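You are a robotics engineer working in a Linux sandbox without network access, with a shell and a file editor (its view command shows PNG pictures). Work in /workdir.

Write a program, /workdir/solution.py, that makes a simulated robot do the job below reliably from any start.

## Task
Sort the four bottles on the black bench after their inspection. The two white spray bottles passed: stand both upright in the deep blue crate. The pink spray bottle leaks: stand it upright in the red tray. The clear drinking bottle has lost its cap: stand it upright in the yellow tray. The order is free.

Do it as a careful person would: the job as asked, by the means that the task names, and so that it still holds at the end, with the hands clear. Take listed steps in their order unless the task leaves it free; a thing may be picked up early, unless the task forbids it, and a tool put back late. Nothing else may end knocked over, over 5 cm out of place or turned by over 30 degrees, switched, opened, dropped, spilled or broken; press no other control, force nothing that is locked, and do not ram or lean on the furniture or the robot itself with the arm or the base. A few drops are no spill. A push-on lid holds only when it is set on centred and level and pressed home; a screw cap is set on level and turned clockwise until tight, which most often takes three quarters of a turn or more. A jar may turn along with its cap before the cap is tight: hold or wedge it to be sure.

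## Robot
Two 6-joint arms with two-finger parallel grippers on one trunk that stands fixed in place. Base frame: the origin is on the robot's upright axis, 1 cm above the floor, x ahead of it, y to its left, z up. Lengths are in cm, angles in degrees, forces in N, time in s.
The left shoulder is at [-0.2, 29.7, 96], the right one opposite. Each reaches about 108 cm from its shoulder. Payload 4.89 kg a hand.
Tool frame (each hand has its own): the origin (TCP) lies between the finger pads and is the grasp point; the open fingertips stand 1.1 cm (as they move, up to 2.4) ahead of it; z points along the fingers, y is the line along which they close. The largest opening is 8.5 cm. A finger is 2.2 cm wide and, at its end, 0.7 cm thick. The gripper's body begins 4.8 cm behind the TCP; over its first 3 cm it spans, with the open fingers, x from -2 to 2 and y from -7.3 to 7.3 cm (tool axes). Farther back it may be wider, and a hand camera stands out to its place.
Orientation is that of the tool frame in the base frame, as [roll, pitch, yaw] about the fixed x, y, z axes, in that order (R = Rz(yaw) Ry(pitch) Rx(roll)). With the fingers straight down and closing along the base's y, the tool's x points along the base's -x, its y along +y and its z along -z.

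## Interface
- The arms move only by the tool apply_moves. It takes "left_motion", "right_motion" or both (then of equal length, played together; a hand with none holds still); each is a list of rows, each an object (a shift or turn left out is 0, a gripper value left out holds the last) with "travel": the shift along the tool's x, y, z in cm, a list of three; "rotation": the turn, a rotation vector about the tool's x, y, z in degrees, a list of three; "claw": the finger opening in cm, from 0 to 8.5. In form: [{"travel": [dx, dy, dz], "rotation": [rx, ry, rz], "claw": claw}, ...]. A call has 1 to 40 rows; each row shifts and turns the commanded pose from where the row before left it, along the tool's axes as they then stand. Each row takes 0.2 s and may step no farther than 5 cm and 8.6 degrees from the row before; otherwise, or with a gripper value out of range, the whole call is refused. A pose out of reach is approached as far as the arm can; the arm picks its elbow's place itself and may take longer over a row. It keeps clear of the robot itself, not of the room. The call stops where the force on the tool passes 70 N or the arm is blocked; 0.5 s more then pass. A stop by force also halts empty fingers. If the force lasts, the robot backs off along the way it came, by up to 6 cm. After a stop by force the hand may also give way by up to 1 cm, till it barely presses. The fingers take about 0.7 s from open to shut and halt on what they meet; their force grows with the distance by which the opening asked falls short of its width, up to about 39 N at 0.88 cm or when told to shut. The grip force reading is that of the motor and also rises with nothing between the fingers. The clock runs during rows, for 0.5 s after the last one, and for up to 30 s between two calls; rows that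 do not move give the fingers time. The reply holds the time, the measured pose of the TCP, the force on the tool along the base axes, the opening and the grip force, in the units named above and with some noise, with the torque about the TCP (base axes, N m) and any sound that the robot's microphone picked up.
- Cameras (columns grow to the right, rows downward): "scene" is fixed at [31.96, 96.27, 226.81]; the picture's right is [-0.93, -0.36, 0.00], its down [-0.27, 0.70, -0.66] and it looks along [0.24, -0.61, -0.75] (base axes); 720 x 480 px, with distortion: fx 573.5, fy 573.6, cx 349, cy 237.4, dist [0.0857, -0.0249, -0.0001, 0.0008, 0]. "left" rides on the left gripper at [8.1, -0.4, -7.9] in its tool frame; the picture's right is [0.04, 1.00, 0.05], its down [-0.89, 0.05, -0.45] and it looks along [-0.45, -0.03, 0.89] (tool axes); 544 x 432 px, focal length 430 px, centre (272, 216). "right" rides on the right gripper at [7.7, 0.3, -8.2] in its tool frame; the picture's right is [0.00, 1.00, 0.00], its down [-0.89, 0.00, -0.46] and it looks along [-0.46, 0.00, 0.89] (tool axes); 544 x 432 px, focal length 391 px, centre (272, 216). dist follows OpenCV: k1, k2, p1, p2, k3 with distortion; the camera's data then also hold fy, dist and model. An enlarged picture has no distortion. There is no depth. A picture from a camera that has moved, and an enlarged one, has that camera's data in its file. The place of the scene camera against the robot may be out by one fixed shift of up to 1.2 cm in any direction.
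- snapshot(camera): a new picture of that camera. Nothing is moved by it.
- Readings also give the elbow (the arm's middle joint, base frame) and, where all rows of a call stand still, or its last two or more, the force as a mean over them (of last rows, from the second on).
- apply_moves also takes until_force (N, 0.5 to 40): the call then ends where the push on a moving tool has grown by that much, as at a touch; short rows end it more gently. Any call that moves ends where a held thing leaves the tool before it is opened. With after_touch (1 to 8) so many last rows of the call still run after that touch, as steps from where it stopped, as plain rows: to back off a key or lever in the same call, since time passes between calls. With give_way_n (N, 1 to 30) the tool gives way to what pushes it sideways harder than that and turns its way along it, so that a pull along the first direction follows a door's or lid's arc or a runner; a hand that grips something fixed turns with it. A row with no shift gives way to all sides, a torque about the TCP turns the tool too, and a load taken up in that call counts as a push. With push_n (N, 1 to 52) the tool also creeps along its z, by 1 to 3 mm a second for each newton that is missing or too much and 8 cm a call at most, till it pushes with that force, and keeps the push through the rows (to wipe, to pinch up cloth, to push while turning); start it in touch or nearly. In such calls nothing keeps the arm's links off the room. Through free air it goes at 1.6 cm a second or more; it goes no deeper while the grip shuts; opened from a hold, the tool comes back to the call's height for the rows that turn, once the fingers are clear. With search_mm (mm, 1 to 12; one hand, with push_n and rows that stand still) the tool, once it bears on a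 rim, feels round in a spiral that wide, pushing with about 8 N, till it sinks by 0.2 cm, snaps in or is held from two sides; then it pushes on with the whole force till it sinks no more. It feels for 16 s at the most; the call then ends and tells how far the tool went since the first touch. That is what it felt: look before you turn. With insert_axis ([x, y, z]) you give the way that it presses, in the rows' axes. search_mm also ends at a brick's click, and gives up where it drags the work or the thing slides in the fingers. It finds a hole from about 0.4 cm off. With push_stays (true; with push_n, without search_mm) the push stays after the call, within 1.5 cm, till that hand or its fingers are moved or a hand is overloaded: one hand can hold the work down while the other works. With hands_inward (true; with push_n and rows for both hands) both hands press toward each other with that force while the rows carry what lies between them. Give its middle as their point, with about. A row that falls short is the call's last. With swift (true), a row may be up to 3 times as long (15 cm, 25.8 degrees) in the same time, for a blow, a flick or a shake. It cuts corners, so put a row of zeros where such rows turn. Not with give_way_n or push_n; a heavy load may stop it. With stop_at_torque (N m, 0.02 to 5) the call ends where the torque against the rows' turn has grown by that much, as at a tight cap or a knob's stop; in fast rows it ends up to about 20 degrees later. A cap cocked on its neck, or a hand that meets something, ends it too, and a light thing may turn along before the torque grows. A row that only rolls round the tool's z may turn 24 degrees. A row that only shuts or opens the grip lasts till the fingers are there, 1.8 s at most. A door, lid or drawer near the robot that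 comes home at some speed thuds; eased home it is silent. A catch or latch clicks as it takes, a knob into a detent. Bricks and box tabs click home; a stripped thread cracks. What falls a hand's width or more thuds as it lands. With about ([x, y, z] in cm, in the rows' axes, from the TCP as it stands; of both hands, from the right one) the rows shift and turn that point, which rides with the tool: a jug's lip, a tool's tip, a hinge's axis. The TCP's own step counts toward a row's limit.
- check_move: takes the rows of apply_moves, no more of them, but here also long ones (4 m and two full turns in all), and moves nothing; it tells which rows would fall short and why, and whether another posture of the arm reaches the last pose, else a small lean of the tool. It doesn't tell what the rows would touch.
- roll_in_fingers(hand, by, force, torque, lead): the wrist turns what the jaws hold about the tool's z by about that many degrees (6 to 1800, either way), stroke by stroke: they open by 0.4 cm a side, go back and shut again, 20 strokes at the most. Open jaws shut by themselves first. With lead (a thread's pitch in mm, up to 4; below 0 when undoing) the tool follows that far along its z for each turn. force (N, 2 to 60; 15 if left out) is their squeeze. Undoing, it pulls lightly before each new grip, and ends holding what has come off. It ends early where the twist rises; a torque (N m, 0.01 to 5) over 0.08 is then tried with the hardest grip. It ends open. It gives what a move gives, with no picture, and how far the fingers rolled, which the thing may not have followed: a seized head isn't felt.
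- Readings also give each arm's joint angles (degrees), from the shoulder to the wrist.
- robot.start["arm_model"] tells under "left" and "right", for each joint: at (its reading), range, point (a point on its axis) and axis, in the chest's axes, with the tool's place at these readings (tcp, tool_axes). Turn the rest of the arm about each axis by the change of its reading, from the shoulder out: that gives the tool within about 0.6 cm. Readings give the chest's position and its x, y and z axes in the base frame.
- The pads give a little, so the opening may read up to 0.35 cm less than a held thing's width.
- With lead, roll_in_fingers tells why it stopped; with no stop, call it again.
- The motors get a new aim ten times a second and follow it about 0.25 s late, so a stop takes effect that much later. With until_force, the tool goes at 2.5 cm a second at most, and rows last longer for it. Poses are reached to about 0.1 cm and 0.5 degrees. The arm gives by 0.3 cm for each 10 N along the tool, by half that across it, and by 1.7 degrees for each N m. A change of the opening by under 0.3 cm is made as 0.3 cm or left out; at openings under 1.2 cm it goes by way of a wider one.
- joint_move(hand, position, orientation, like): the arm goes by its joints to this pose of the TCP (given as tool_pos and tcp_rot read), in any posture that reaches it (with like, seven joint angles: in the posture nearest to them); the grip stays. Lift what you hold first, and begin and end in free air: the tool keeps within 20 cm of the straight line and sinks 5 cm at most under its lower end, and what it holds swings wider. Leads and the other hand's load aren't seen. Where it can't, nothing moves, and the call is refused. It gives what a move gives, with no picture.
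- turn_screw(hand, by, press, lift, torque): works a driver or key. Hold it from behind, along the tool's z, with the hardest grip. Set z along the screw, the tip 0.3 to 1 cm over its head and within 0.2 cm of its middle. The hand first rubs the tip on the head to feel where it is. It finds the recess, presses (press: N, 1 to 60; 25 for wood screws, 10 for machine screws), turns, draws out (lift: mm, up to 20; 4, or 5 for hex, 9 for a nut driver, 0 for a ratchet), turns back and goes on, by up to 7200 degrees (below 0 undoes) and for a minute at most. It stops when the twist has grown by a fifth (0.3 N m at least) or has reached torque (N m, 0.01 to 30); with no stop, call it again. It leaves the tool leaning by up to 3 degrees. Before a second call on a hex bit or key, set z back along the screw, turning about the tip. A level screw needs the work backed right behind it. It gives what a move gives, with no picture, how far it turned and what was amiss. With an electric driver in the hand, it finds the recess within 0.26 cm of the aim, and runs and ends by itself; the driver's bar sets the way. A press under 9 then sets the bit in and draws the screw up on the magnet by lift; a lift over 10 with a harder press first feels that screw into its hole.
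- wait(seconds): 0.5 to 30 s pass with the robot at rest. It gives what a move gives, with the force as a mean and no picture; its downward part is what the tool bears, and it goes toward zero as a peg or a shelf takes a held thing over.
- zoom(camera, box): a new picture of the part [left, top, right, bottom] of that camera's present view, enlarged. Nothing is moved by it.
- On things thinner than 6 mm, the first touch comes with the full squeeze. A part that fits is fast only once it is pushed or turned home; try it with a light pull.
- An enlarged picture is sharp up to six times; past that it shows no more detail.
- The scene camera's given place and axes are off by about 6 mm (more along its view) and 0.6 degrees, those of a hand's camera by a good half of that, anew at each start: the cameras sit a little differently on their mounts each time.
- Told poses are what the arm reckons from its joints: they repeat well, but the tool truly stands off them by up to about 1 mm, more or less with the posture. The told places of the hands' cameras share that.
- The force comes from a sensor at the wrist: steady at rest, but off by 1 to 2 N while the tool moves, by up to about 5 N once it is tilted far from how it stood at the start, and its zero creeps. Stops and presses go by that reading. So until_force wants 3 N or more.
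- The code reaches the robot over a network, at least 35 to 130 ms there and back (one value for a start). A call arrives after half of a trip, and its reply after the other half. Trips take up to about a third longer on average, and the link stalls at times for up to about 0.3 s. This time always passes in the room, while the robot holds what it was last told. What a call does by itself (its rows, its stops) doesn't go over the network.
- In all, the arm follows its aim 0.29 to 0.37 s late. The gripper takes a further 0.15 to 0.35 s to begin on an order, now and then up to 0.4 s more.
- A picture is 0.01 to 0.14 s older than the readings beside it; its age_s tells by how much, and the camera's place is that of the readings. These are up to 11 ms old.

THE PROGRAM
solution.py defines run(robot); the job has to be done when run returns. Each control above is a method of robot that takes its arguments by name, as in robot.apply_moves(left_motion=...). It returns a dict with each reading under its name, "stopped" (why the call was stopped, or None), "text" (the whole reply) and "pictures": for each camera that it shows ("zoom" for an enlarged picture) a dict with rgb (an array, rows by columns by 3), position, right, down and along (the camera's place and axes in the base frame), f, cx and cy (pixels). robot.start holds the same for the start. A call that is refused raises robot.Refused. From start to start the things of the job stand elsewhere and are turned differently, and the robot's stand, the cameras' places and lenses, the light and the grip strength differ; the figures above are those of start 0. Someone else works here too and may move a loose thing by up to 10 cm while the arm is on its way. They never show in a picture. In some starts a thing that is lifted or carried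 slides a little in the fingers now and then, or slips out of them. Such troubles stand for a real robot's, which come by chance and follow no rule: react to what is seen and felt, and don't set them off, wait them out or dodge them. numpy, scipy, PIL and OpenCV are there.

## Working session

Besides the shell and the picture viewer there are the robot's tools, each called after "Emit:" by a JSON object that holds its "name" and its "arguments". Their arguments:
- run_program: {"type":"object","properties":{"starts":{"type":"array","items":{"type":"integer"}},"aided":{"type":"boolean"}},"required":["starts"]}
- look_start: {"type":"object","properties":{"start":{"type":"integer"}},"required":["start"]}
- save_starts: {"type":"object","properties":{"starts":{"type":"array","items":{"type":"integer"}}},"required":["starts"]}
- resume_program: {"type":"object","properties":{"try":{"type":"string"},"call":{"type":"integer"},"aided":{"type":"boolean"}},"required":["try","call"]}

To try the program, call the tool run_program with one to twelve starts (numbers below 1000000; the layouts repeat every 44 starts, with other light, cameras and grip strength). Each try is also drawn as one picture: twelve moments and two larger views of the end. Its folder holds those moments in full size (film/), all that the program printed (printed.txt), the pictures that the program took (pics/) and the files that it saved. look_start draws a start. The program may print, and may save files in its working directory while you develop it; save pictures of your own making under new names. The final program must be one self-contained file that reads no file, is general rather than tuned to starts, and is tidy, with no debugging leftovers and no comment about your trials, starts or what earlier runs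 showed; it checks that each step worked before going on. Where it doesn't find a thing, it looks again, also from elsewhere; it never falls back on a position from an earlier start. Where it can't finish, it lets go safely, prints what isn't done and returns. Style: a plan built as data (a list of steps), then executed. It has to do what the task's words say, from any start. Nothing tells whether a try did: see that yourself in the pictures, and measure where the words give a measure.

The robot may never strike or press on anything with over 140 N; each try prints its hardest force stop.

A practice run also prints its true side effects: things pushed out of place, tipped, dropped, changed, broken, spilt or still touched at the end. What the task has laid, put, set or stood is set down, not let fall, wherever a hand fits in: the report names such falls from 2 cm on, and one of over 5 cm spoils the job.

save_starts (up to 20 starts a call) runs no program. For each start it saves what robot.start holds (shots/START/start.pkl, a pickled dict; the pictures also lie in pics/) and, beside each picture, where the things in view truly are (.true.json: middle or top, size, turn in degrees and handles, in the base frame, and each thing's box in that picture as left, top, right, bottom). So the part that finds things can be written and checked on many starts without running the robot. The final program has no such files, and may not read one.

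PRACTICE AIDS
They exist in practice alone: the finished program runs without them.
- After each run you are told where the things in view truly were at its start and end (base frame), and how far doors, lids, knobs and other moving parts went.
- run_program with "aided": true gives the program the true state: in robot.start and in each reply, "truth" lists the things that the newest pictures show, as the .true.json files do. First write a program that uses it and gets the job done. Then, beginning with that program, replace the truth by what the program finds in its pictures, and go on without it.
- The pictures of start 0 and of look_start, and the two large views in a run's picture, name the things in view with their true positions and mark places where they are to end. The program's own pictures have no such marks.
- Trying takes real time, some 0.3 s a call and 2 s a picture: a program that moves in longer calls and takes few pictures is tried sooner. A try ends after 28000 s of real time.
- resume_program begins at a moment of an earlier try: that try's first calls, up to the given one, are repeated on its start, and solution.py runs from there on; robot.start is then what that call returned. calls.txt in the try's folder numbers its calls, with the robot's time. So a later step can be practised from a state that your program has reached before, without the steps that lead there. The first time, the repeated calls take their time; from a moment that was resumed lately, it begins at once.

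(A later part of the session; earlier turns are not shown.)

View /workdir/dev/m0.png

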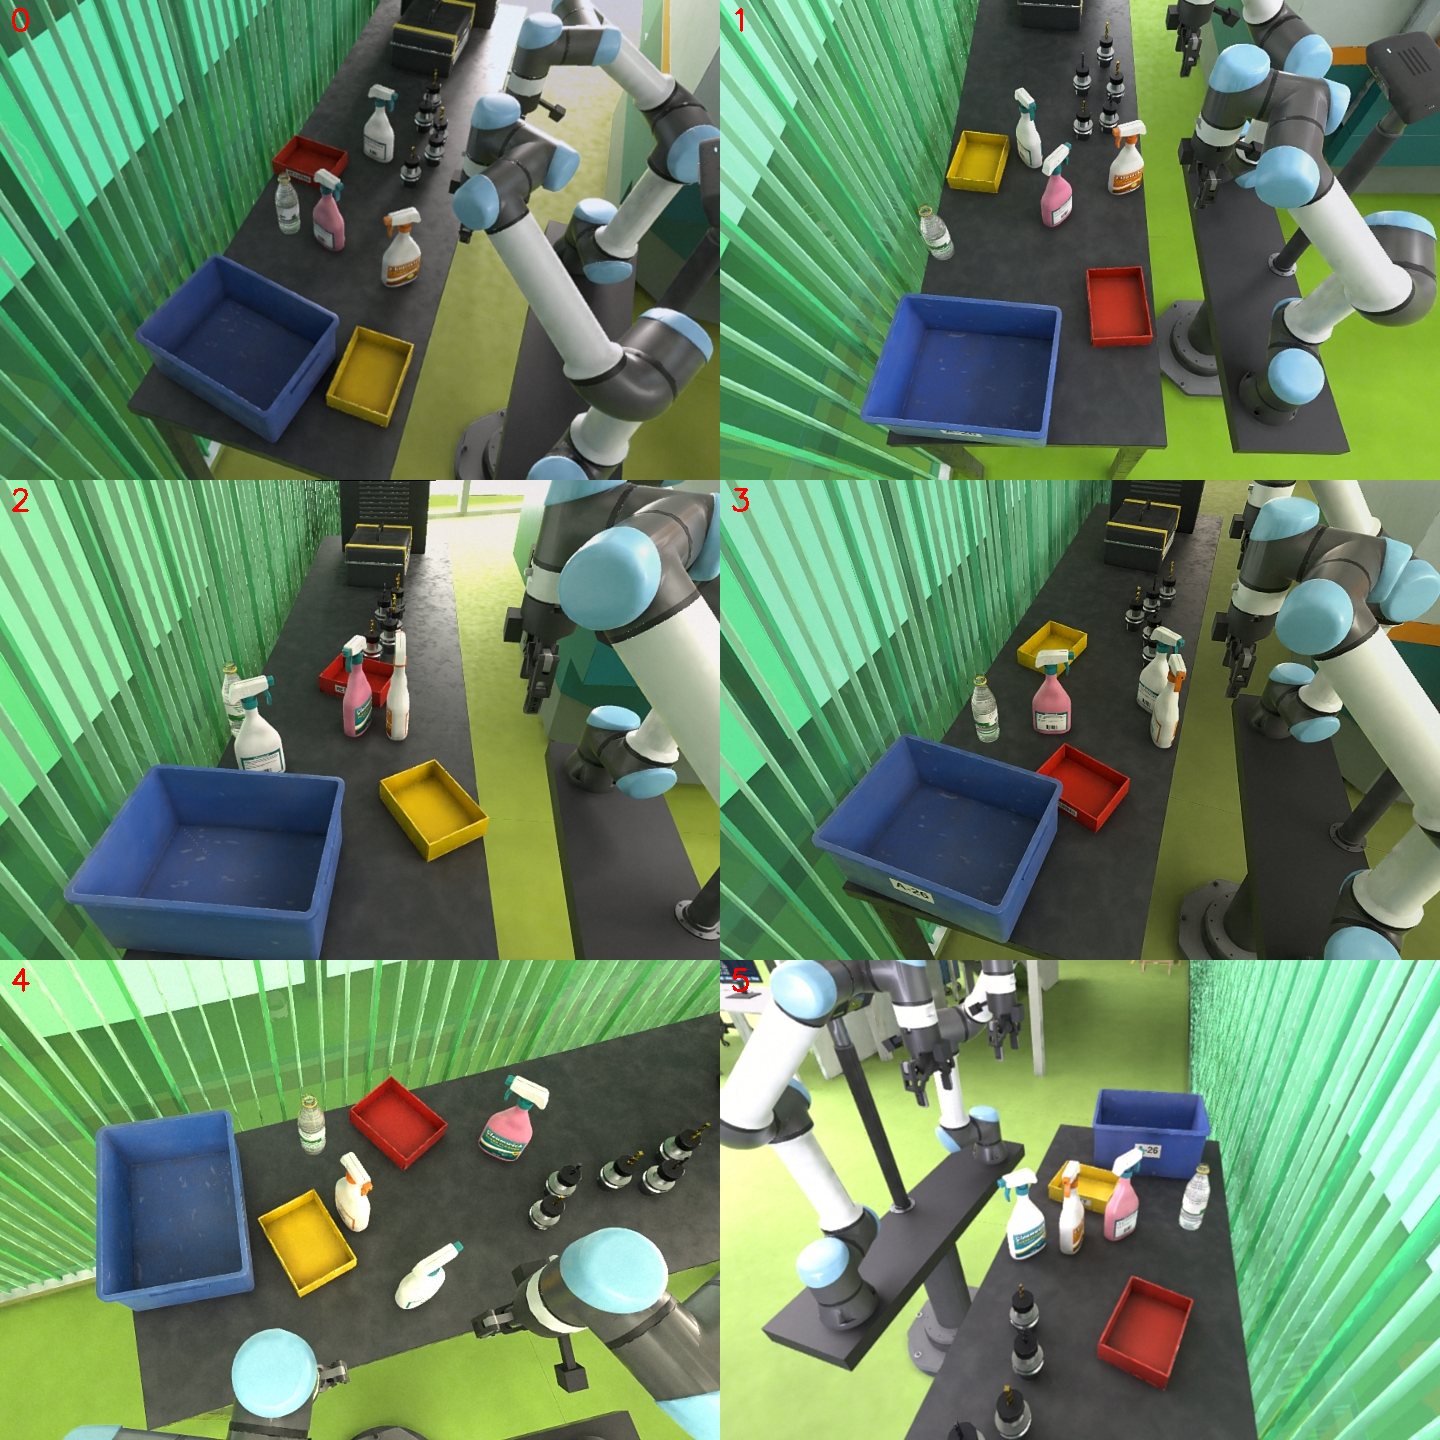

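View /workdir/dev/m6.png

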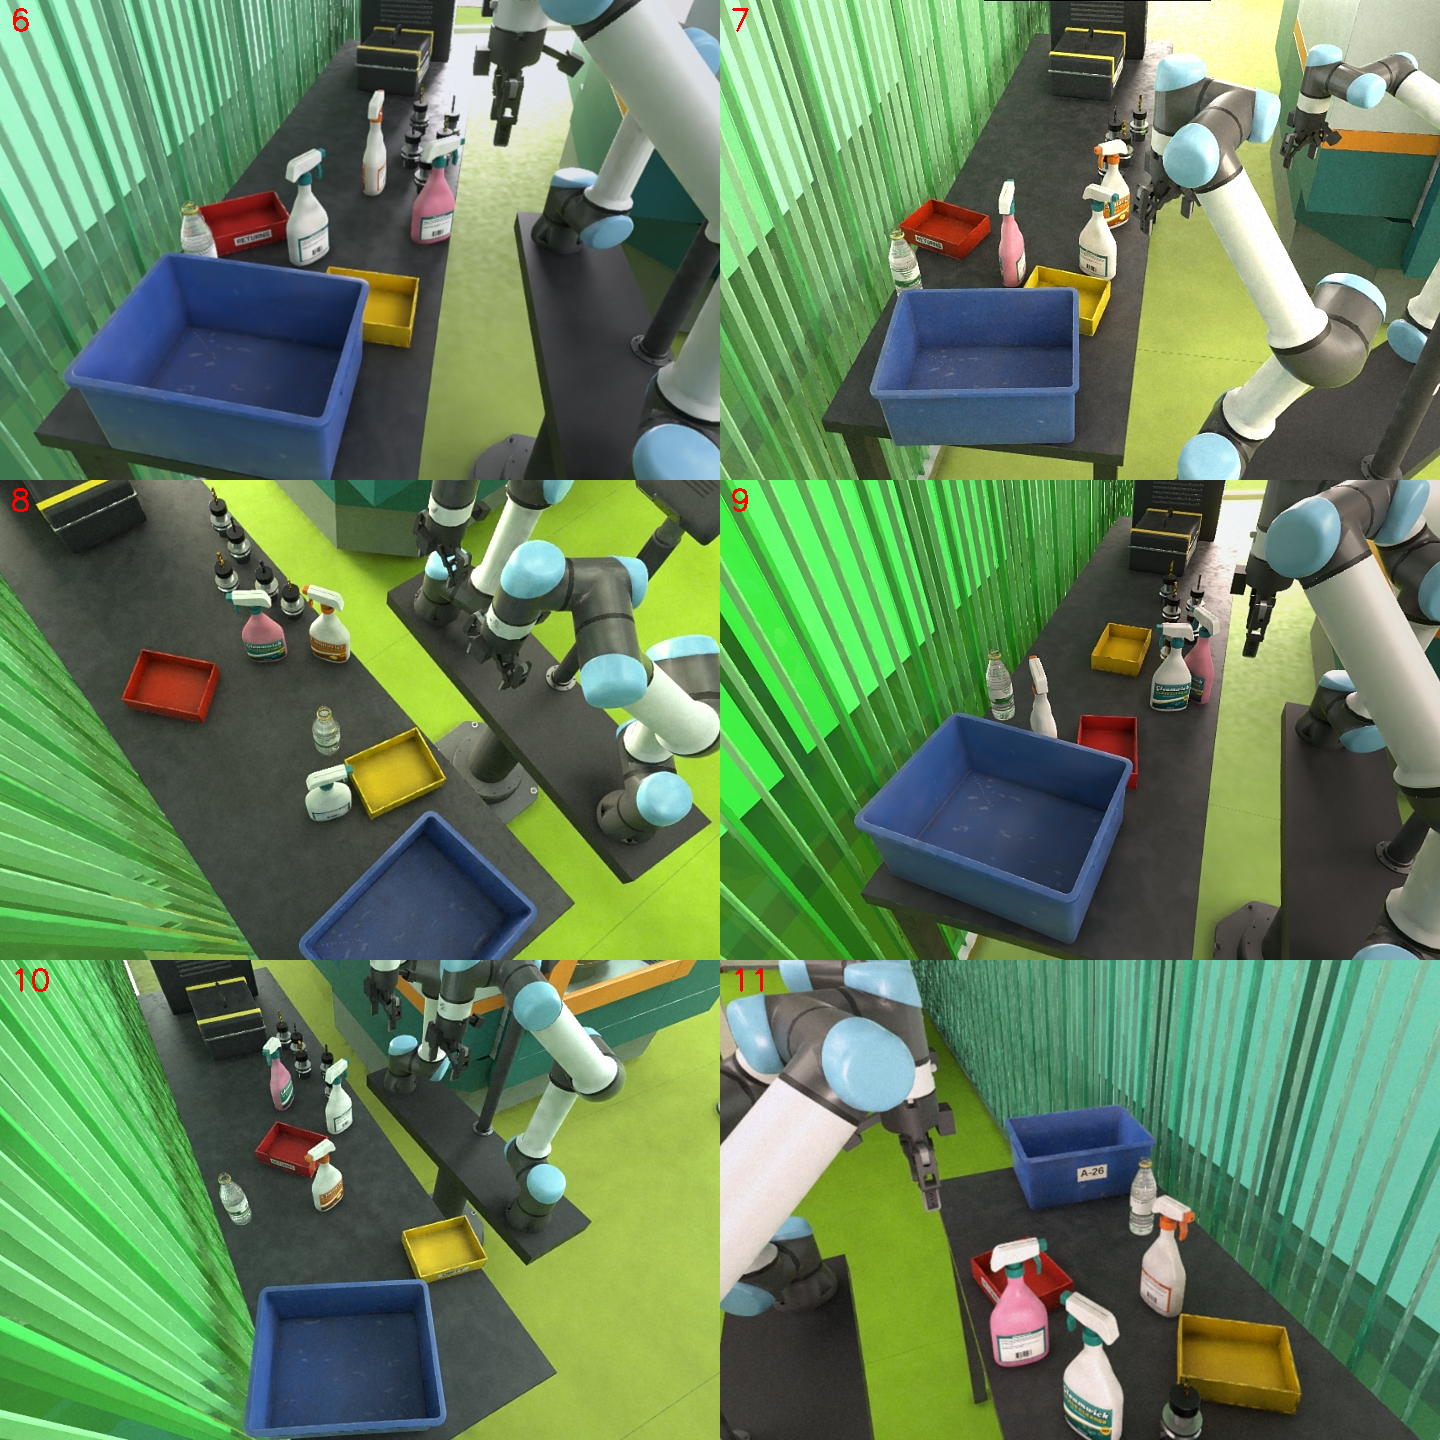

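View /workdir/dev/m12.png

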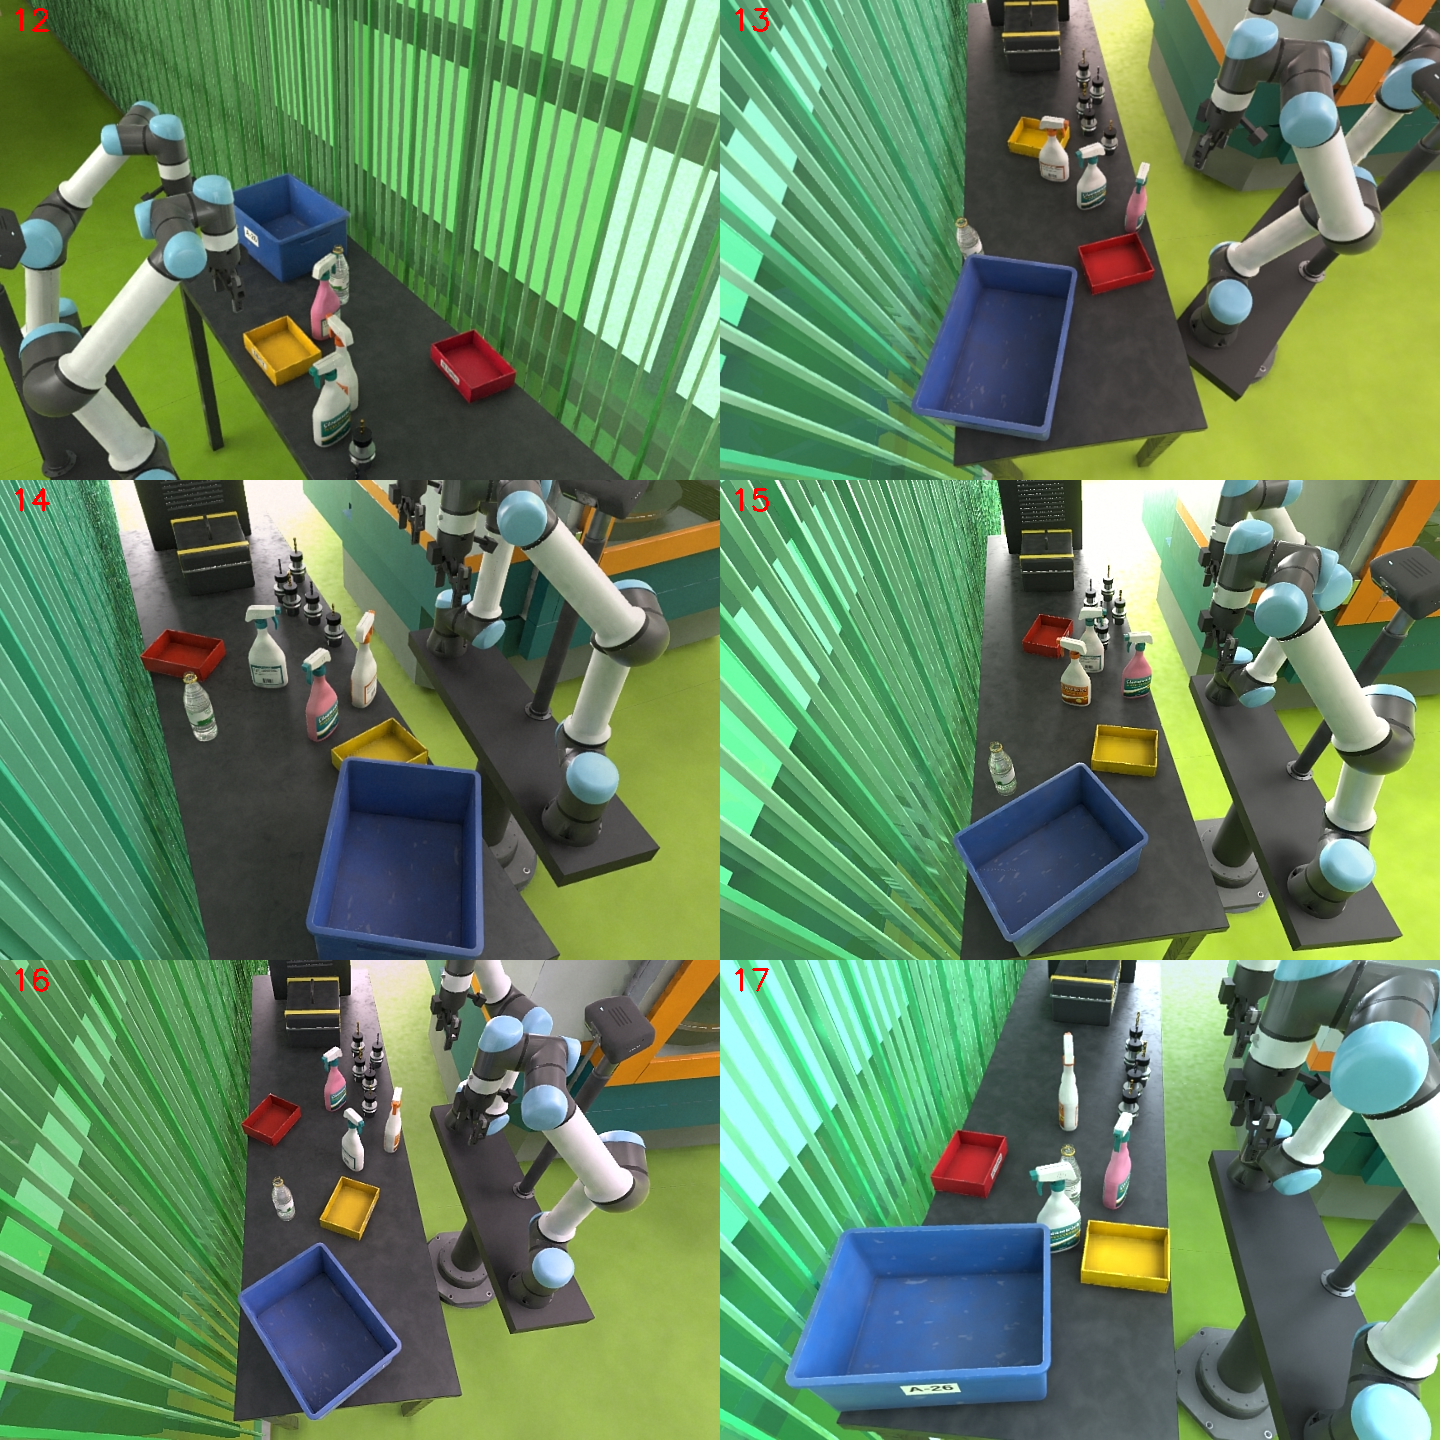

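Emit:
{"name": "save_starts", "arguments": {"starts": [20,21,22,23,24,25,26,27,28,29,30,31,32,33,44,45,46,51,57,88]}}

```text
shots/20: start.pkl, pics/000_scene.true.json, pics/000_right.true.json, pics/000_left.true.json
shots/21: start.pkl, pics/000_scene.true.json, pics/000_right.true.json, pics/000_left.true.json
shots/22: start.pkl, pics/000_scene.true.json, pics/000_right.true.json, pics/000_left.true.json
shots/23: start.pkl, pics/000_scene.true.json, pics/000_right.true.json, pics/000_left.true.json
shots/24: start.pkl, pics/000_scene.true.json, pics/000_right.true.json, pics/000_left.true.json
shots/25: start.pkl, pics/000_scene.true.json, pics/000_right.true.json, pics/000_left.true.json
shots/26: start.pkl, pics/000_scene.true.json, pics/000_right.true.json, pics/000_left.true.json
shots/27: start.pkl, pics/000_scene.true.json, pics/000_right.true.json, pics/000_left.true.json
shots/28: start.pkl, pics/000_scene.true.json, pics/000_right.true.json, pics/000_left.true.json
shots/29: start.pkl, pics/000_scene.true.json, pics/000_right.true.json, pics/000_left.true.json
shots/30: start.pkl, pics/000_scene.true.json, pics/000_right.true.json, pics/000_left.true.json
shots/31: start.pkl, pics/000_scene.true.json, pics/000_right.true.json, pics/000_left.true.json
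shots/32: start.pkl, pics/000_scene.true.json, pics/000_right.true.json, pics/000_left.true.json
shots/33: start.pkl, pics/000_scene.true.json, pics/000_right.true.json, pics/000_left.true.json
shots/44: start.pkl, pics/000_scene.true.json, pics/000_right.true.json, pics/000_left.true.json
shots/45: start.pkl, pics/000_scene.true.json, pics/000_right.true.json, pics/000_left.true.json
shots/46: start.pkl, pics/000_scene.true.json, pics/000_right.true.json, pics/000_left.true.json
shots/51: start.pkl, pics/000_scene.true.json, pics/000_right.true.json, pics/000_left.true.json
shots/57: start.pkl, pics/000_scene.true.json, pics/000_right.true.json, pics/000_left.true.json
shots/88: start.pkl, pics/000_scene.true.json, pics/000_right.true.json, pics/000_left.true.json
```

```bash
cd /workdir; cat > dev/summ.py <<'E'
import pickle,json,sys,glob,os,numpy as np
for s in sorted(int(x) for x in os.listdir('shots')):
    if s<int(sys.argv[1]): continue
    d=pickle.load(open(f'shots/{s}/start.pkl','rb'))
    seen={}
    for c in ['scene','left','right']:
        for t in json.load(open(f'shots/{s}/pics/000_{c}.true.json'))['things']:
            seen[(t['name'],tuple(t['centre']))]=t
    p=d['pictures']['scene']
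    print(s,'cam',p['position'].round(),'L',np.round(d['left_tool_pos']),'R',np.round(d['right_tool_pos']),np.round(d['right_tcp_rot']),np.round(d['left_tcp_rot']))
    print('   ',' | '.join(f"{t['name'][:3]} {t['centre'][0]:.0f},{t['centre'][1]:.0f} y{t['yaw']:.0f} {t['size'][2]}" for t in seen.values() if 'size' in t))
E
python3 dev/summ.py 20
```

```text
20 cam [ 77.  88. 190.] L [ 37.  11. 139.] R [ 34. -19. 139.] [180.   0. 180.] [-180.    0.  180.]
    spr 55,-27 y-178 27.0 | par 82,-33 y158 5.5 | spr 64,-1 y-64 27.0 | gre 74,36 y3 17.4 | spr 47,-9 y-89 27.0 | wat 93,13 y71 21.3 | par 47,7 y-170 5.5
21 cam [ 73.  82. 207.] L [ 39.   4. 139.] R [ 51. -28. 123.] [ 180.    0. -180.] [-180.    0. -180.]
    spr 60,-16 y-166 27.0 | par 55,2 y-6 5.5 | spr 62,-46 y101 27.0 | gre 53,37 y83 17.4 | spr 73,1 y13 27.0 | wat 75,-25 y-25 21.3 | par 85,-61 y-52 5.5 | too 49,-53 y-67 15.3 | too 50,-63 y-139 15.7
22 cam [ 70.  84. 210.] L [ 33.  20. 140.] R [ 37. -11. 140.] [-180.    0. -180.] [ 180.   -0. -180.]
    spr 46,1 y-173 27.0 | par 93,-21 y-13 5.5 | spr 72,-3 y124 27.0 | gre 82,44 y176 16.9 | spr 50,-11 y-123 27.0 | wat 98,2 y16 21.3 | par 51,16 y3 5.5
23 cam [ 31.  82. 191.] L [ 38.   9. 140.] R [ 34. -19. 140.] [ 180.    0. -180.] [180.   0. 180.]
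    spr 62,-33 y122 27.0 | par 99,-50 y67 5.5 | spr 78,-31 y-107 27.0 | gre 83,35 y2 18.3 | spr 81,-13 y-10 27.0 | wat 96,-21 y-110 21.3 | par 68,8 y10 5.5
24 cam [ 82.  59. 190.] L [ 39.  -0. 142.] R [ 34. -33. 142.] [180.   0. 180.] [-180.    0.  180.]
    spr 69,-29 y171 27.0 | par 94,-44 y-80 5.5 | spr 69,-41 y-130 27.0 | gre 81,10 y-2 19.2 | spr 60,-60 y6 27.0 | wat 99,-20 y134 21.3 | par 49,-10 y-87 5.5
25 cam [ 31. 100. 212.] L [ 37.  12. 144.] R [ 32. -22. 140.] [180.   0. 180.] [ 180.    0. -180.]
    spr 63,-14 y-174 27.0 | par 79,-52 y-9 5.5 | spr 64,-2 y18 27.0 | gre 88,28 y-3 18.4 | spr 55,-39 y-110 27.0 | wat 92,-2 y-11 21.3 | par 54,15 y-2 5.5 | too 40,-38 y-48 15.3
26 cam [101.  86. 218.] L [ 35.  17. 142.] R [ 36. -15. 142.] [-180.    0. -180.] [-180.    0.  180.]
    spr 47,-20 y155 27.0 | par 72,18 y105 5.5 | spr 45,-9 y145 27.0 | gre 81,56 y-90 18.7 | spr 61,0 y-92 27.0 | wat 95,-5 y16 21.3 | par 88,-36 y-2 5.5 | too 53,-30 y-105 15.3
27 cam [104.  82. 183.] L [ 37.  12. 140.] R [ 36. -15. 140.] [ 180.    0. -180.] [180.  -0. 180.]
    spr 48,-39 y48 27.0 | par 88,-32 y112 5.5 | spr 52,-19 y-160 27.0 | gre 86,32 y-7 17.6 | spr 76,9 y-120 27.0 | wat 74,-4 y63 21.3 | par 51,9 y-164 5.5
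28 cam [ 52. -79. 202.] L [ 35.  18. 141.] R [ 37. -13. 143.] [-180.    0. -180.] [-180.   -0. -180.]
    spr 89,-19 y19 27.0 | par 90,-38 y-9 5.5 | spr 66,-1 y31 27.0 | gre 81,42 y93 17.8 | spr 70,-12 y139 27.0 | wat 88,8 y129 21.3 | par 50,35 y7 5.5
29 cam [  80. -124.  226.] L [ 37.  10. 141.] R [ 34. -18. 145.] [180.   0. 180.] [-180.    0. -180.]
    spr 56,-22 y1 27.0 | par 86,-59 y130 5.5 | spr 60,-10 y-17 27.0 | gre 75,44 y2 18.8 | spr 53,-39 y-15 27.0 | wat 102,-12 y125 21.3 | par 88,7 y-3 5.5
30 cam [ 70.  30. 218.] L [ 37.  11. 140.] R [ 37. -29. 140.] [180.   0. 180.] [-180.    0. -180.]
    spr 64,-9 y-14 27.0 | par 65,-24 y-9 5.5 | spr 57,-42 y174 27.0 | gre 89,26 y72 17.8 | spr 48,-30 y89 27.0 | wat 97,-21 y148 21.3 | par 48,19 y-114 5.5 | too 43,-46 y-150 15.3
31 cam [ 49. -92. 198.] L [ 39.   3. 142.] R [ 31. -23. 142.] [-180.    0. -180.] [-180.    0. -180.]
    spr 64,-30 y169 27.0 | par 75,-54 y-125 5.5 | spr 50,-46 y-77 27.0 | gre 86,22 y5 19.2 | spr 47,-32 y-160 27.0 | wat 75,-10 y-50 21.3 | par 52,-6 y-24 5.5
32 cam [  64. -122.  207.] L [ 38.   7. 140.] R [ 32. -22. 140.] [-180.   -0.  180.] [ 180.    0. -180.]
    spr 73,-17 y0 27.0 | par 94,-39 y-35 5.5 | spr 70,-36 y-55 27.0 | gre 83,32 y-6 17.3 | spr 51,-18 y-102 27.0 | wat 92,-12 y-24 21.3 | par 63,8 y-9 5.5
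33 cam [ 47.  53. 204.] L [ 37.  11. 142.] R [ 33. -21. 142.] [-180.    0.  180.] [180.   0. 180.]
    spr 65,-54 y-13 27.0 | par 80,-31 y59 5.5 | spr 75,-8 y-62 27.0 | gre 91,32 y-175 18.1 | spr 52,-18 y-118 27.0 | wat 92,9 y-120 21.3 | par 56,6 y-14 5.5
44 cam [ 76.  74. 205.] L [ 36.  14. 139.] R [ 35. -16. 142.] [ 180.    0. -180.] [-180.    0.  180.]
    spr 77,-6 y-26 27.0 | par 95,-34 y173 5.5 | spr 54,-1 y-136 27.0 | gre 81,38 y-11 17.0 | spr 76,-48 y-17 27.0 | wat 91,-8 y56 21.3 | par 51,32 y90 5.5
45 cam [ 74. 105. 183.] L [ 36.  13. 142.] R [ 34. -18. 142.] [180.   0. 180.] [180.   0. 180.]
    spr 64,-7 y49 27.0 | par 48,24 y-87 5.5 | spr 44,-18 y-157 27.0 | gre 82,44 y174 18.7 | spr 74,-30 y-58 27.0 | wat 97,6 y168 21.3 | par 90,-26 y82 5.5
46 cam [ 65.  50. 204.] L [ 38.   8. 140.] R [ 34. -19. 140.] [ 180.    0. -180.] [-180.    0. -180.]
    spr 73,-29 y-104 27.0 | par 76,-48 y166 5.5 | spr 62,-31 y99 27.0 | gre 86,22 y4 17.0 | spr 92,-8 y32 27.0 | wat 103,-22 y-146 21.3 | par 51,-2 y-51 5.5
51 cam [ -0. 102. 192.] L [ 28.  39. 145.] R [ 39.   3. 141.] [-180.    0.  180.] [180.   0. 180.]
    spr 79,44 y140 27.0 | par 105,52 y-151 5.5 | spr 83,9 y-93 27.0 | gre 48,68 y56 17.7 | spr 68,25 y20 27.0 | wat 87,70 y-101 21.3 | par 61,40 y-142 5.5
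57 cam [122.  -9. 190.] L [ 24.  30. 139.] R [ 39.   0. 139.] [ 180.    0. -180.] [180.   0. 180.]
    spr 46,36 y-67 27.0 | par 40,54 y58 5.5 | spr 81,38 y27 27.0 | gre 43,96 y123 17.5 | spr 63,39 y-109 27.0 | wat 76,82 y72 21.3 | par 98,30 y25 5.5
88 cam [ 58.  41. 226.] L [ 36.  14. 139.] R [ 36. -16. 139.] [ 180.    0. -180.] [180.   0. 180.]
    spr 77,-6 y-26 27.0 | par 95,-34 y173 5.5 | spr 54,-1 y-136 27.0 | gre 81,38 y-11 17.0 | spr 76,-48 y-17 27.0 | wat 91,-8 y56 21.3 | par 51,32 y90 5.5
```

```bash
cd /workdir; cat > dev/kin.py <<'E'
import numpy as np
from scipy.spatial.transform import Rotation as Rot

def tool_frame(azimuth, tilt):
    """fingers point along azimuth, tilt below level; camera underneath"""
    a, t = np.radians(azimuth), np.radians(tilt)
    z = np.array([np.cos(a)*np.cos(t), np.sin(a)*np.cos(t), -np.sin(t)])
    y = np.array([-np.sin(a), np.cos(a), 0])
    return np.column_stack([np.cross(y, z), y, z])

def pose(r, hand):
    return np.array(r[hand+'_tool_pos'], float), Rot.from_euler('xyz', r[hand+'_tcp_rot'], degrees=True).as_matrix()

def rows_to(p0, R0, p1, R1, step=4.5, turn=8.0):
    rv = Rot.from_matrix(R0.T@R1).as_rotvec()
    n = int(max(1, np.ceil(np.linalg.norm(p1-p0)/step), np.ceil(np.degrees(np.linalg.norm(rv))/turn)))
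    rows = []
    for i in range(n):
        R = R0@Rot.from_rotvec(rv*i/n).as_matrix()
        rows.append({'travel': (R.T@(p1-p0)/n).tolist(), 'rotation': np.degrees(rv/n).tolist()})
    return rows
E
cat dev/kin.py > solution.py; cat >> solution.py <<'E'
import time, os, pickle
def run(robot):
    print(os.getcwd(), os.listdir('.'))
    r = robot.start
    print([ (t['name'],t['centre']) for t in r['truth']] if isinstance(r['truth'],list) else r['truth'])
    def go(hand, p, R):
        nonlocal r
        t=time.time()
        rows = rows_to(*pose(r, hand), np.array(p, float), R)
        r = robot.apply_moves(**{hand+'_motion': rows})
        print(hand, p, len(rows), 'rows', r['clock'], r['stopped'], r[hand+'_tool_pos'], r[hand+'_tcp_rot'], r[hand+'_joint angles'], r[hand+'_wrist_force'], list(r['pictures']), round(time.time()-t,2))
    t=time.time()
    z = robot.zoom(camera='scene', box=[260,160,380,260]); print(time.time()-t, z['text'], {k:(v if k!='rgb' else v.shape) for k,v in z['pictures']['zoom'].items()})
    z = robot.zoom(camera='scene', box=[340,200,460,295])
    z = robot.zoom(camera='scene', box=[350,60,470,195])
    go('left', [42,12,130], tool_frame(-46, 45))
    print(r['text'])
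    s = robot.snapshot(camera='left'); print(s['text'])
    go('left', [40,13,113], tool_frame(-46, 30))
    s = robot.snapshot(camera='left')
    go('left', [40,25,138], tool_frame(-20, 60))
    s = robot.snapshot(camera='left')
    go('right', [40,-14,130], tool_frame(44, 45))
    go('right', [40,-14,113], tool_frame(44, 30))
    s = robot.snapshot(camera='right')
    go('right', [40,-20,140], tool_frame(20, 60))
    s = robot.snapshot(camera='right')
    go('right', [78,-23,135], tool_frame(45, 60))
    s = robot.snapshot(camera='right')
    go('right', [80,-22,118], tool_frame(55, 45))
    s = robot.snapshot(camera='right')
E
```

```text
(no output)
```

Emit:
{"name": "run_program", "arguments": {"starts": [0], "aided": true}}

```text
start 0: the program ran to its end; ended at 17 s after 18 calls; force stops 0; side effects: none; picture: runs/003_start0/film.png
truly, at the start (base frame, cm): spray bottle middle [77.3, -6.4, 110.5], turned -26.0 degrees; parts tray middle [95.3, -33.6, 99.8], turned 173.0 degrees; spray bottle middle [53.9, -0.6, 110.5], turned -136.0 degrees; grey tote middle [81.3, 38.1, 105.5], turned -11.0 degrees; spray bottle middle [76.2, -47.8, 110.5], turned -17.0 degrees; water bottle middle [90.8, -7.5, 107.7], turned 56.0 degrees; parts tray middle [50.9, 31.6, 99.8], turned 90.0 degrees; second spray bottle trigger middle [56.5, 2.0, 119.5], turned to -0.0 degrees (shut 0.0, open 20.0); spray bottle trigger middle [74.0, -4.8, 119.5], turned to -0.0 degrees (shut 0.0, open 20.0)
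truly, at the end (base frame, cm): spray bottle middle [77.3, -6.4, 110.5], turned -26.0 degrees; parts tray middle [95.3, -33.6, 99.8], turned 173.0 degrees; spray bottle middle [53.9, -0.6, 110.5], turned -136.0 degrees; grey tote middle [81.3, 38.1, 105.5], turned -11.0 degrees; spray bottle middle [76.2, -47.8, 110.5], turned -17.0 degrees; water bottle middle [90.8, -7.5, 107.7], turned 56.0 degrees; parts tray middle [50.9, 31.6, 99.8], turned 90.0 degrees; spray bottle trigger middle [74.0, -4.8, 119.5], turned to -0.0 degrees (shut 0.0, open 20.0); third spray bottle trigger middle [72.7, -46.8, 119.5], turned to -0.0 degrees (shut 0.0, open 20.0); tool holder middle [62.2, -38.2, 104.7], turned -50.0 degrees; second spray bottle trigger middle [56.5, 2.0, 119.5], turned to -0.0 degrees (shut 0.0, open 20.0); tool holder middle [57.9, -50.6, 104.9], turned -121.0 degrees
truly, parts that move: second spray bottle trigger turns from 0 (shut) to 20 (open) degrees: -0 at the start, -0 to -0 on the way, -0 at the end; spray bottle trigger turns from 0 (shut) to 20 (open) degrees: -0 at the start, -0 to -0 on the way, -0 at the end; third spray bottle trigger turns from 0 (shut) to 20 (open) degrees: -0 at the start, -0 to -0 on the way, -0 at the end
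'spray bottle', [76.2, -47.8, 110.5]), ('water bottle', [90.8, -7.5, 107.7]), ('parts tray', [50.9, 31.6, 99.8]), ('second spray bottle trigger', [56.5, 2.0, 119.5]), ('spray bottle trigger', [74.0, -4.8, 119.5])]
0.8741629123687744 4.83 times; it has an f, cx and cy of its own {'position': array([ 31.96,  96.27, 226.81]), 'right': array([-0.9316, -0.3636,  0.    ]), 'down': array([-0.2739,  0.7019, -0.6575]), 'along': array([ 0.239 , -0.6125, -0.7534]), 'f': 2768.5, 'cx': 499.6, 'cy': 372.8, 'age_s': 0.024, 'rgb': (482, 720, 3)}
left [42, 12, 130] 8 rows 2.5 None [42.01, 12.02, 130.08] [179.7, 45.0, 134.0] [9.8, -27.4, 0.0, 106.9, 118.4, 65.6, -27.3] [-1.3, 1.4, 0.2] [] 2.34
clock: 2.5
left_tool_pos: [42.01, 12.02, 130.08]
left_tcp_rot: [179.7, 45.0, 134.0]
left_wrist_force: [-1.3, 1.4, 0.2]
left_torque: [-0.16, -0.11, 0.0]
left_finger_gap: 8.53
left_grip_force: 0.2
left_joint angles: [9.8, -27.4, 0.0, 106.9, 118.4, 65.6, -27.3]
left_elbow: [-13.4, 44.69, 133.7]
right_tool_pos: [34.49, -17.77, 138.57]
right_tcp_rot: [180.0, 0.0, -180.0]
right_wrist_force: [-0.3, 0.0, 0.2]
right_torque: [-0.01, -0.04, 0.0]
right_finger_gap: 8.53
right_grip_force: 0.1
right_joint angles: [19.4, -7.5, 0.0, 58.6, 51.1, 90.0, 19.4]
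right_elbow: [0.5, -43.2, 138.1]
left joints allow a turn about the tool's z of: [140.0, -200.0]
chest position: [-0.02, -0.0, 96.02]
chest axes: [[1.0, 0.0001, 0.0], [-0.0001, 1.0, 0.0], [0.0, 0.0, 1.0]]
taken
left [40, 13, 113] 4 rows 4.2 None [40.0, 12.95, 112.93] [-179.4, 60.2, 134.2] [1.2, -32.5, 0.0, 144.4, 162.8, 52.0, -26.3] [-1.3, 1.8, 0.3] [] 1.45
left [40, 25, 138] 7 rows 6.4 None [39.89, 24.87, 138.08] [179.8, 29.8, 160.0] [-0.7, -27.6, 0.0, 85.8, 86.4, 80.1, -18.2] [-0.8, 0.7, -0.5] [] 2.01
right [40, -14, 130] 8 rows 8.8 None [40.0, -14.01, 130.06] [-179.6, 44.9, -135.8] [7.2, -32.0, 0.0, 108.9, 115.6, 65.3, -28.0] [1.5, 0.6, 0.4] [] 2.23
right [40, -14, 113] 4 rows 10.4 None [39.95, -13.94, 112.94] [179.6, 60.1, -136.3] [0.2, -34.3, 0.0, 145.1, 162.3, 53.1, -25.4] [2.2, 0.8, 0.2] [] 1.41
right [40, -20, 140] 7 rows 12.6 None [40.0, -19.93, 140.05] [-179.9, 29.9, -159.9] [10.8, -22.5, 0.0, 80.4, 87.4, 85.5, -8.1] [1.3, 0.9, -1.0] [] 2.02
right [78, -23, 135] 9 rows 15.2 None [78.01, -22.99, 135.01] [179.7, 30.0, -135.0] [-2.7, 26.6, 0.0, 35.5, 83.1, 68.1, -43.7] [0.5, 0.3, 0.2] [] 2.46
right [80, -22, 118] 4 rows 16.8 None [80.06, -22.07, 118.0] [-179.6, 45.1, -124.8] [-6.7, 20.8, 0.0, 76.4, 123.0, 51.6, -52.6] [1.4, 0.9, 0.3] [] 1.49
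```

```bash
cd /workdir; ls runs/003_start0 runs/003_start0/pics; head -c 400 runs/003_start0/printed.txt; cat > dev/mont.py <<'E'
import sys,cv2,numpy as np
def mont(ims,cols,out,scale=1.0):
    h=max(i.shape[0] for i in ims);w=max(i.shape[1] for i in ims)
    rows=(len(ims)+cols-1)//cols
    M=np.zeros((rows*h,cols*w,3),np.uint8)
    for k,i in enumerate(ims):
        M[k//cols*h:k//cols*h+i.shape[0],k%cols*w:k%cols*w+i.shape[1]]=i
    if scale!=1: M=cv2.resize(M,None,fx=scale,fy=scale,interpolation=cv2.INTER_AREA)
    cv2.imwrite(out,M)
if __name__=='__main__':
    ims=[]
    for f in sys.argv[3:]:
        i=cv2.imread(f); cv2.putText(i,f.split('/')[-1][:-4],(5,18),0,0.6,(0,0,255),2); ims.append(i)
    mont(ims,int(sys.argv[1]),'/workdir/dev/v.png',float(sys.argv[2]))
E
python3 dev/mont.py 3 1 runs/003_start0/pics/*zoom*.png; cp dev/v.png dev/v2.png;  python3 dev/mont.py 3 1 $(ls runs/003_start0/pics/*{left,right}.png | grep -v 000_)
```

```text
runs/003_start0:
calls.txt
film
film.png
pics
printed.txt
solution.py

runs/003_start0/pics:
000_left.json
000_left.png
000_right.json
000_right.png
000_scene.json
000_scene.png
001_zoom.json
001_zoom.png
002_zoom.json
002_zoom.png
003_zoom.json
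003_zoom.png
005_left.json
005_left.png
007_left.json
007_left.png
010_left.json
010_left.png
013_right.json
013_right.png
016_right.json
016_right.png
018_right.json
018_right.png
020_right.json
020_right.png
/workdir/runs/003_start0 ['.link', 'solution.py', 'printed.txt', 'pics']
[('spray bottle', [77.3, -6.4, 110.5]), ('parts tray', [95.3, -33.6, 99.8]), ('spray bottle', [53.9, -0.6, 110.5]), ('grey tote', [81.3, 38.1, 105.5]), ('spray bottle', [76.2, -47.8, 110.5]), ('water bottle', [90.8, -7.5, 107.7]), ('parts tray', [50.9, 31.6, 99.8]), ('second spray bottle trigger', [56.5, 2.0, 119.5]), ('spray
```

View /workdir/dev/v.png

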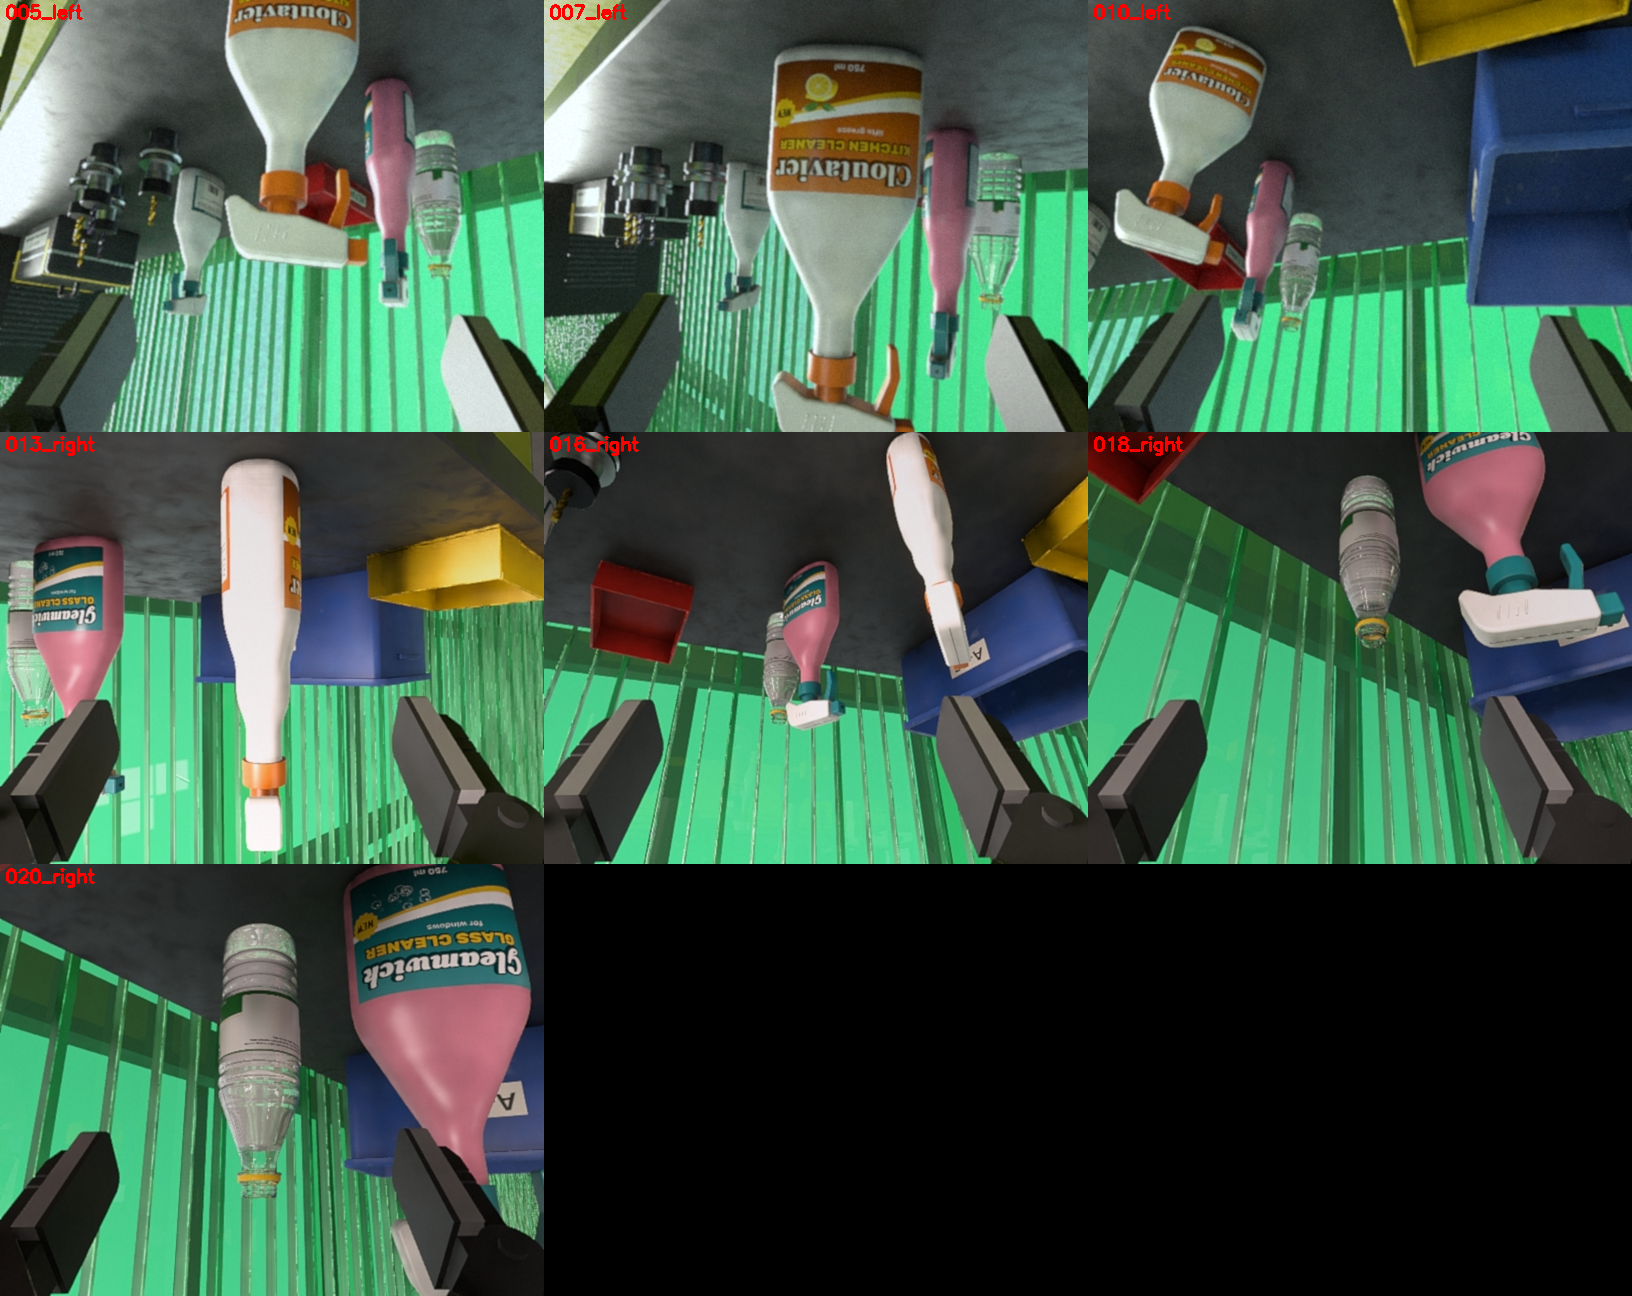

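View /workdir/dev/v2.png

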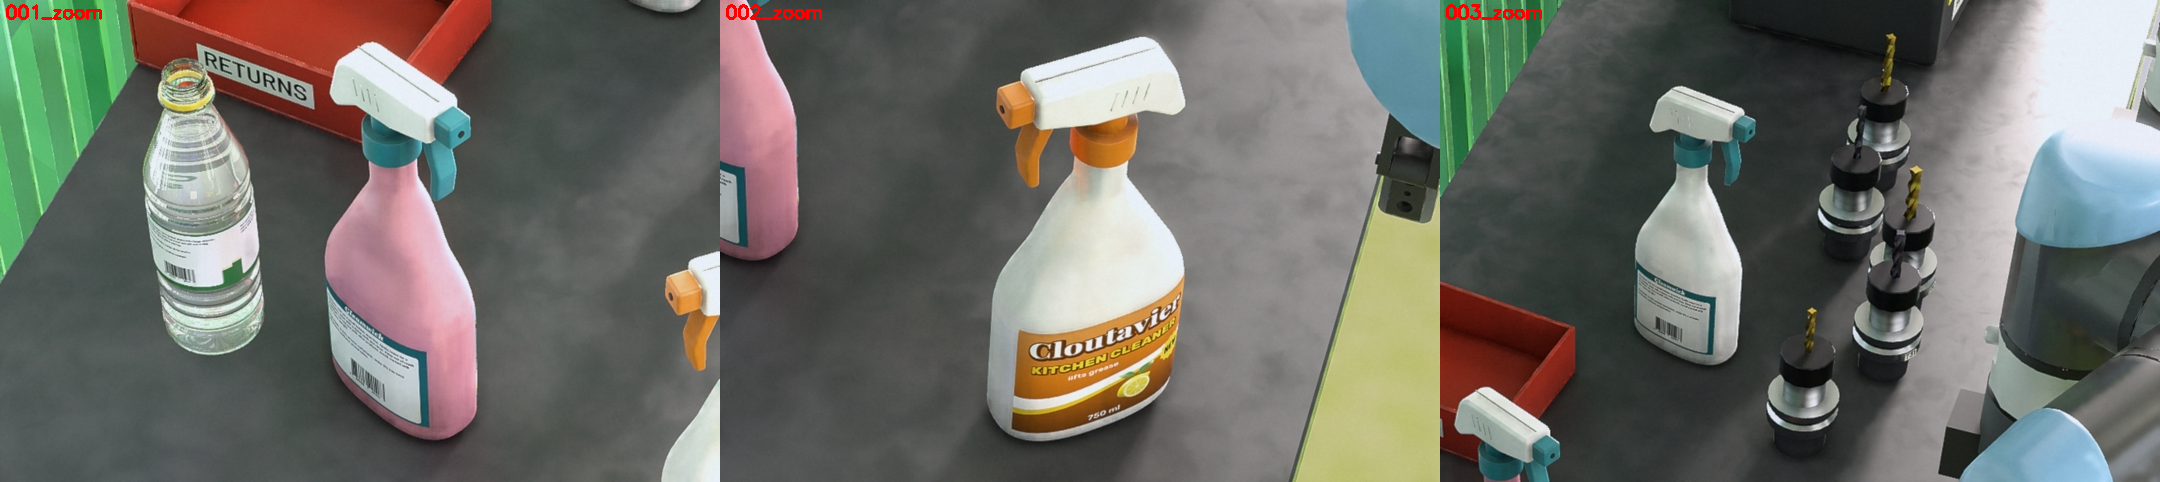

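```bash
cd /workdir; cat > dev/util.py <<'E'
import json,cv2,numpy as np,sys
sys.path.insert(0,'/workdir/dev')
from mont import mont
def load(f):
    d=json.load(open(f+'.json'))
    for k in ('position','right','down','along','dist'):
        if k in d: d[k]=np.array(d[k],float)
    d['rgb']=cv2.imread(f+'.png')[:,:,::-1].copy()
    return d
def proj(p,X):
    X=np.asarray(X,float)-p['position']
    z=X@p['along'];x=X@p['right']/z;y=X@p['down']/z
    if 'dist' in p:
        k1,k2,p1,p2,k3=p['dist'];r2=x*x+y*y;s=1+k1*r2+k2*r2*r2+k3*r2**3
        x,y=x*s+2*p1*x*y+p2*(r2+2*x*x),y*s+p1*(r2+2*y*y)+2*p2*x*y
    return np.stack([p['f']*x+p['cx'],p.get('fy',p['f'])*y+p['cy']],-1)
def rect(p,o,u,v,ur,vr,s=30,grid=True):
    a=np.arange(ur[0],ur[1],1/s);b=np.arange(vr[1],vr[0],-1/s)
    X=np.array(o)+a[None,:,None]*np.array(u)+b[:,None,None]*np.array(v)
    m=proj(p,X).astype(np.float32)-0.5
    im=cv2.remap(p['rgb'][:,:,::-1].copy(),m[...,0],m[...,1],cv2.INTER_CUBIC)
    if grid:
        g=im.copy()
        for x in range(int(ur[0]),int(ur[1])+1):
            c=int((x-ur[0])*s);cv2.line(g,(c,0),(c,im.shape[0]),(0,0,255) if x%5==0 else (255,0,0),1)
        for y in range(int(vr[0]),int(vr[1])+1):
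            c=int((vr[1]-y)*s);cv2.line(g,(0,c),(im.shape[1],c),(0,0,255) if y%5==0 else (255,0,0),1);cv2.putText(g,str(y),(0,c),0,0.4,(0,255,255),1)
        im=cv2.addWeighted(im,0.5,g,0.5,0)
    return im
E
python3 - <<'E'
import sys;sys.path.insert(0,'/workdir/dev')
from util import *
D='/workdir/runs/003_start0/pics/'
a=np.radians(-136+180);u=[np.cos(a),np.sin(a),0];w=[-np.sin(a),np.cos(a),0]
o=np.array([53.9,-0.6,97.0])
ims=[rect(load(D+'007_left'),o,u,[0,0,1],(-7,7),(-2,29)),rect(load(D+'005_left'),o,u,[0,0,1],(-7,7),(-2,29)),rect(load(D+'013_right'),o,w,[0,0,1],(-5,5),(-2,29))]
p=load(D+'020_right');o=np.array([90.8,-7.5,97]);d=o-p['position'];d[2]=0;d/=np.linalg.norm(d)
ims.append(rect(p,o,[-d[1],d[0],0],[0,0,1],(-5,5),(-2,29)))
cv2.imwrite('/workdir/dev/v.png',np.hstack(ims))
for n in ['007_left','005_left','013_right','020_right']: print(load(D+n)['position'])
E
```

```text
[ 32.19  20.44 109.75]
[ 33.83  19.79 129.85]
[ 31.8  -21.28 110.36]
[ 73.27 -31.05 118.34]
```

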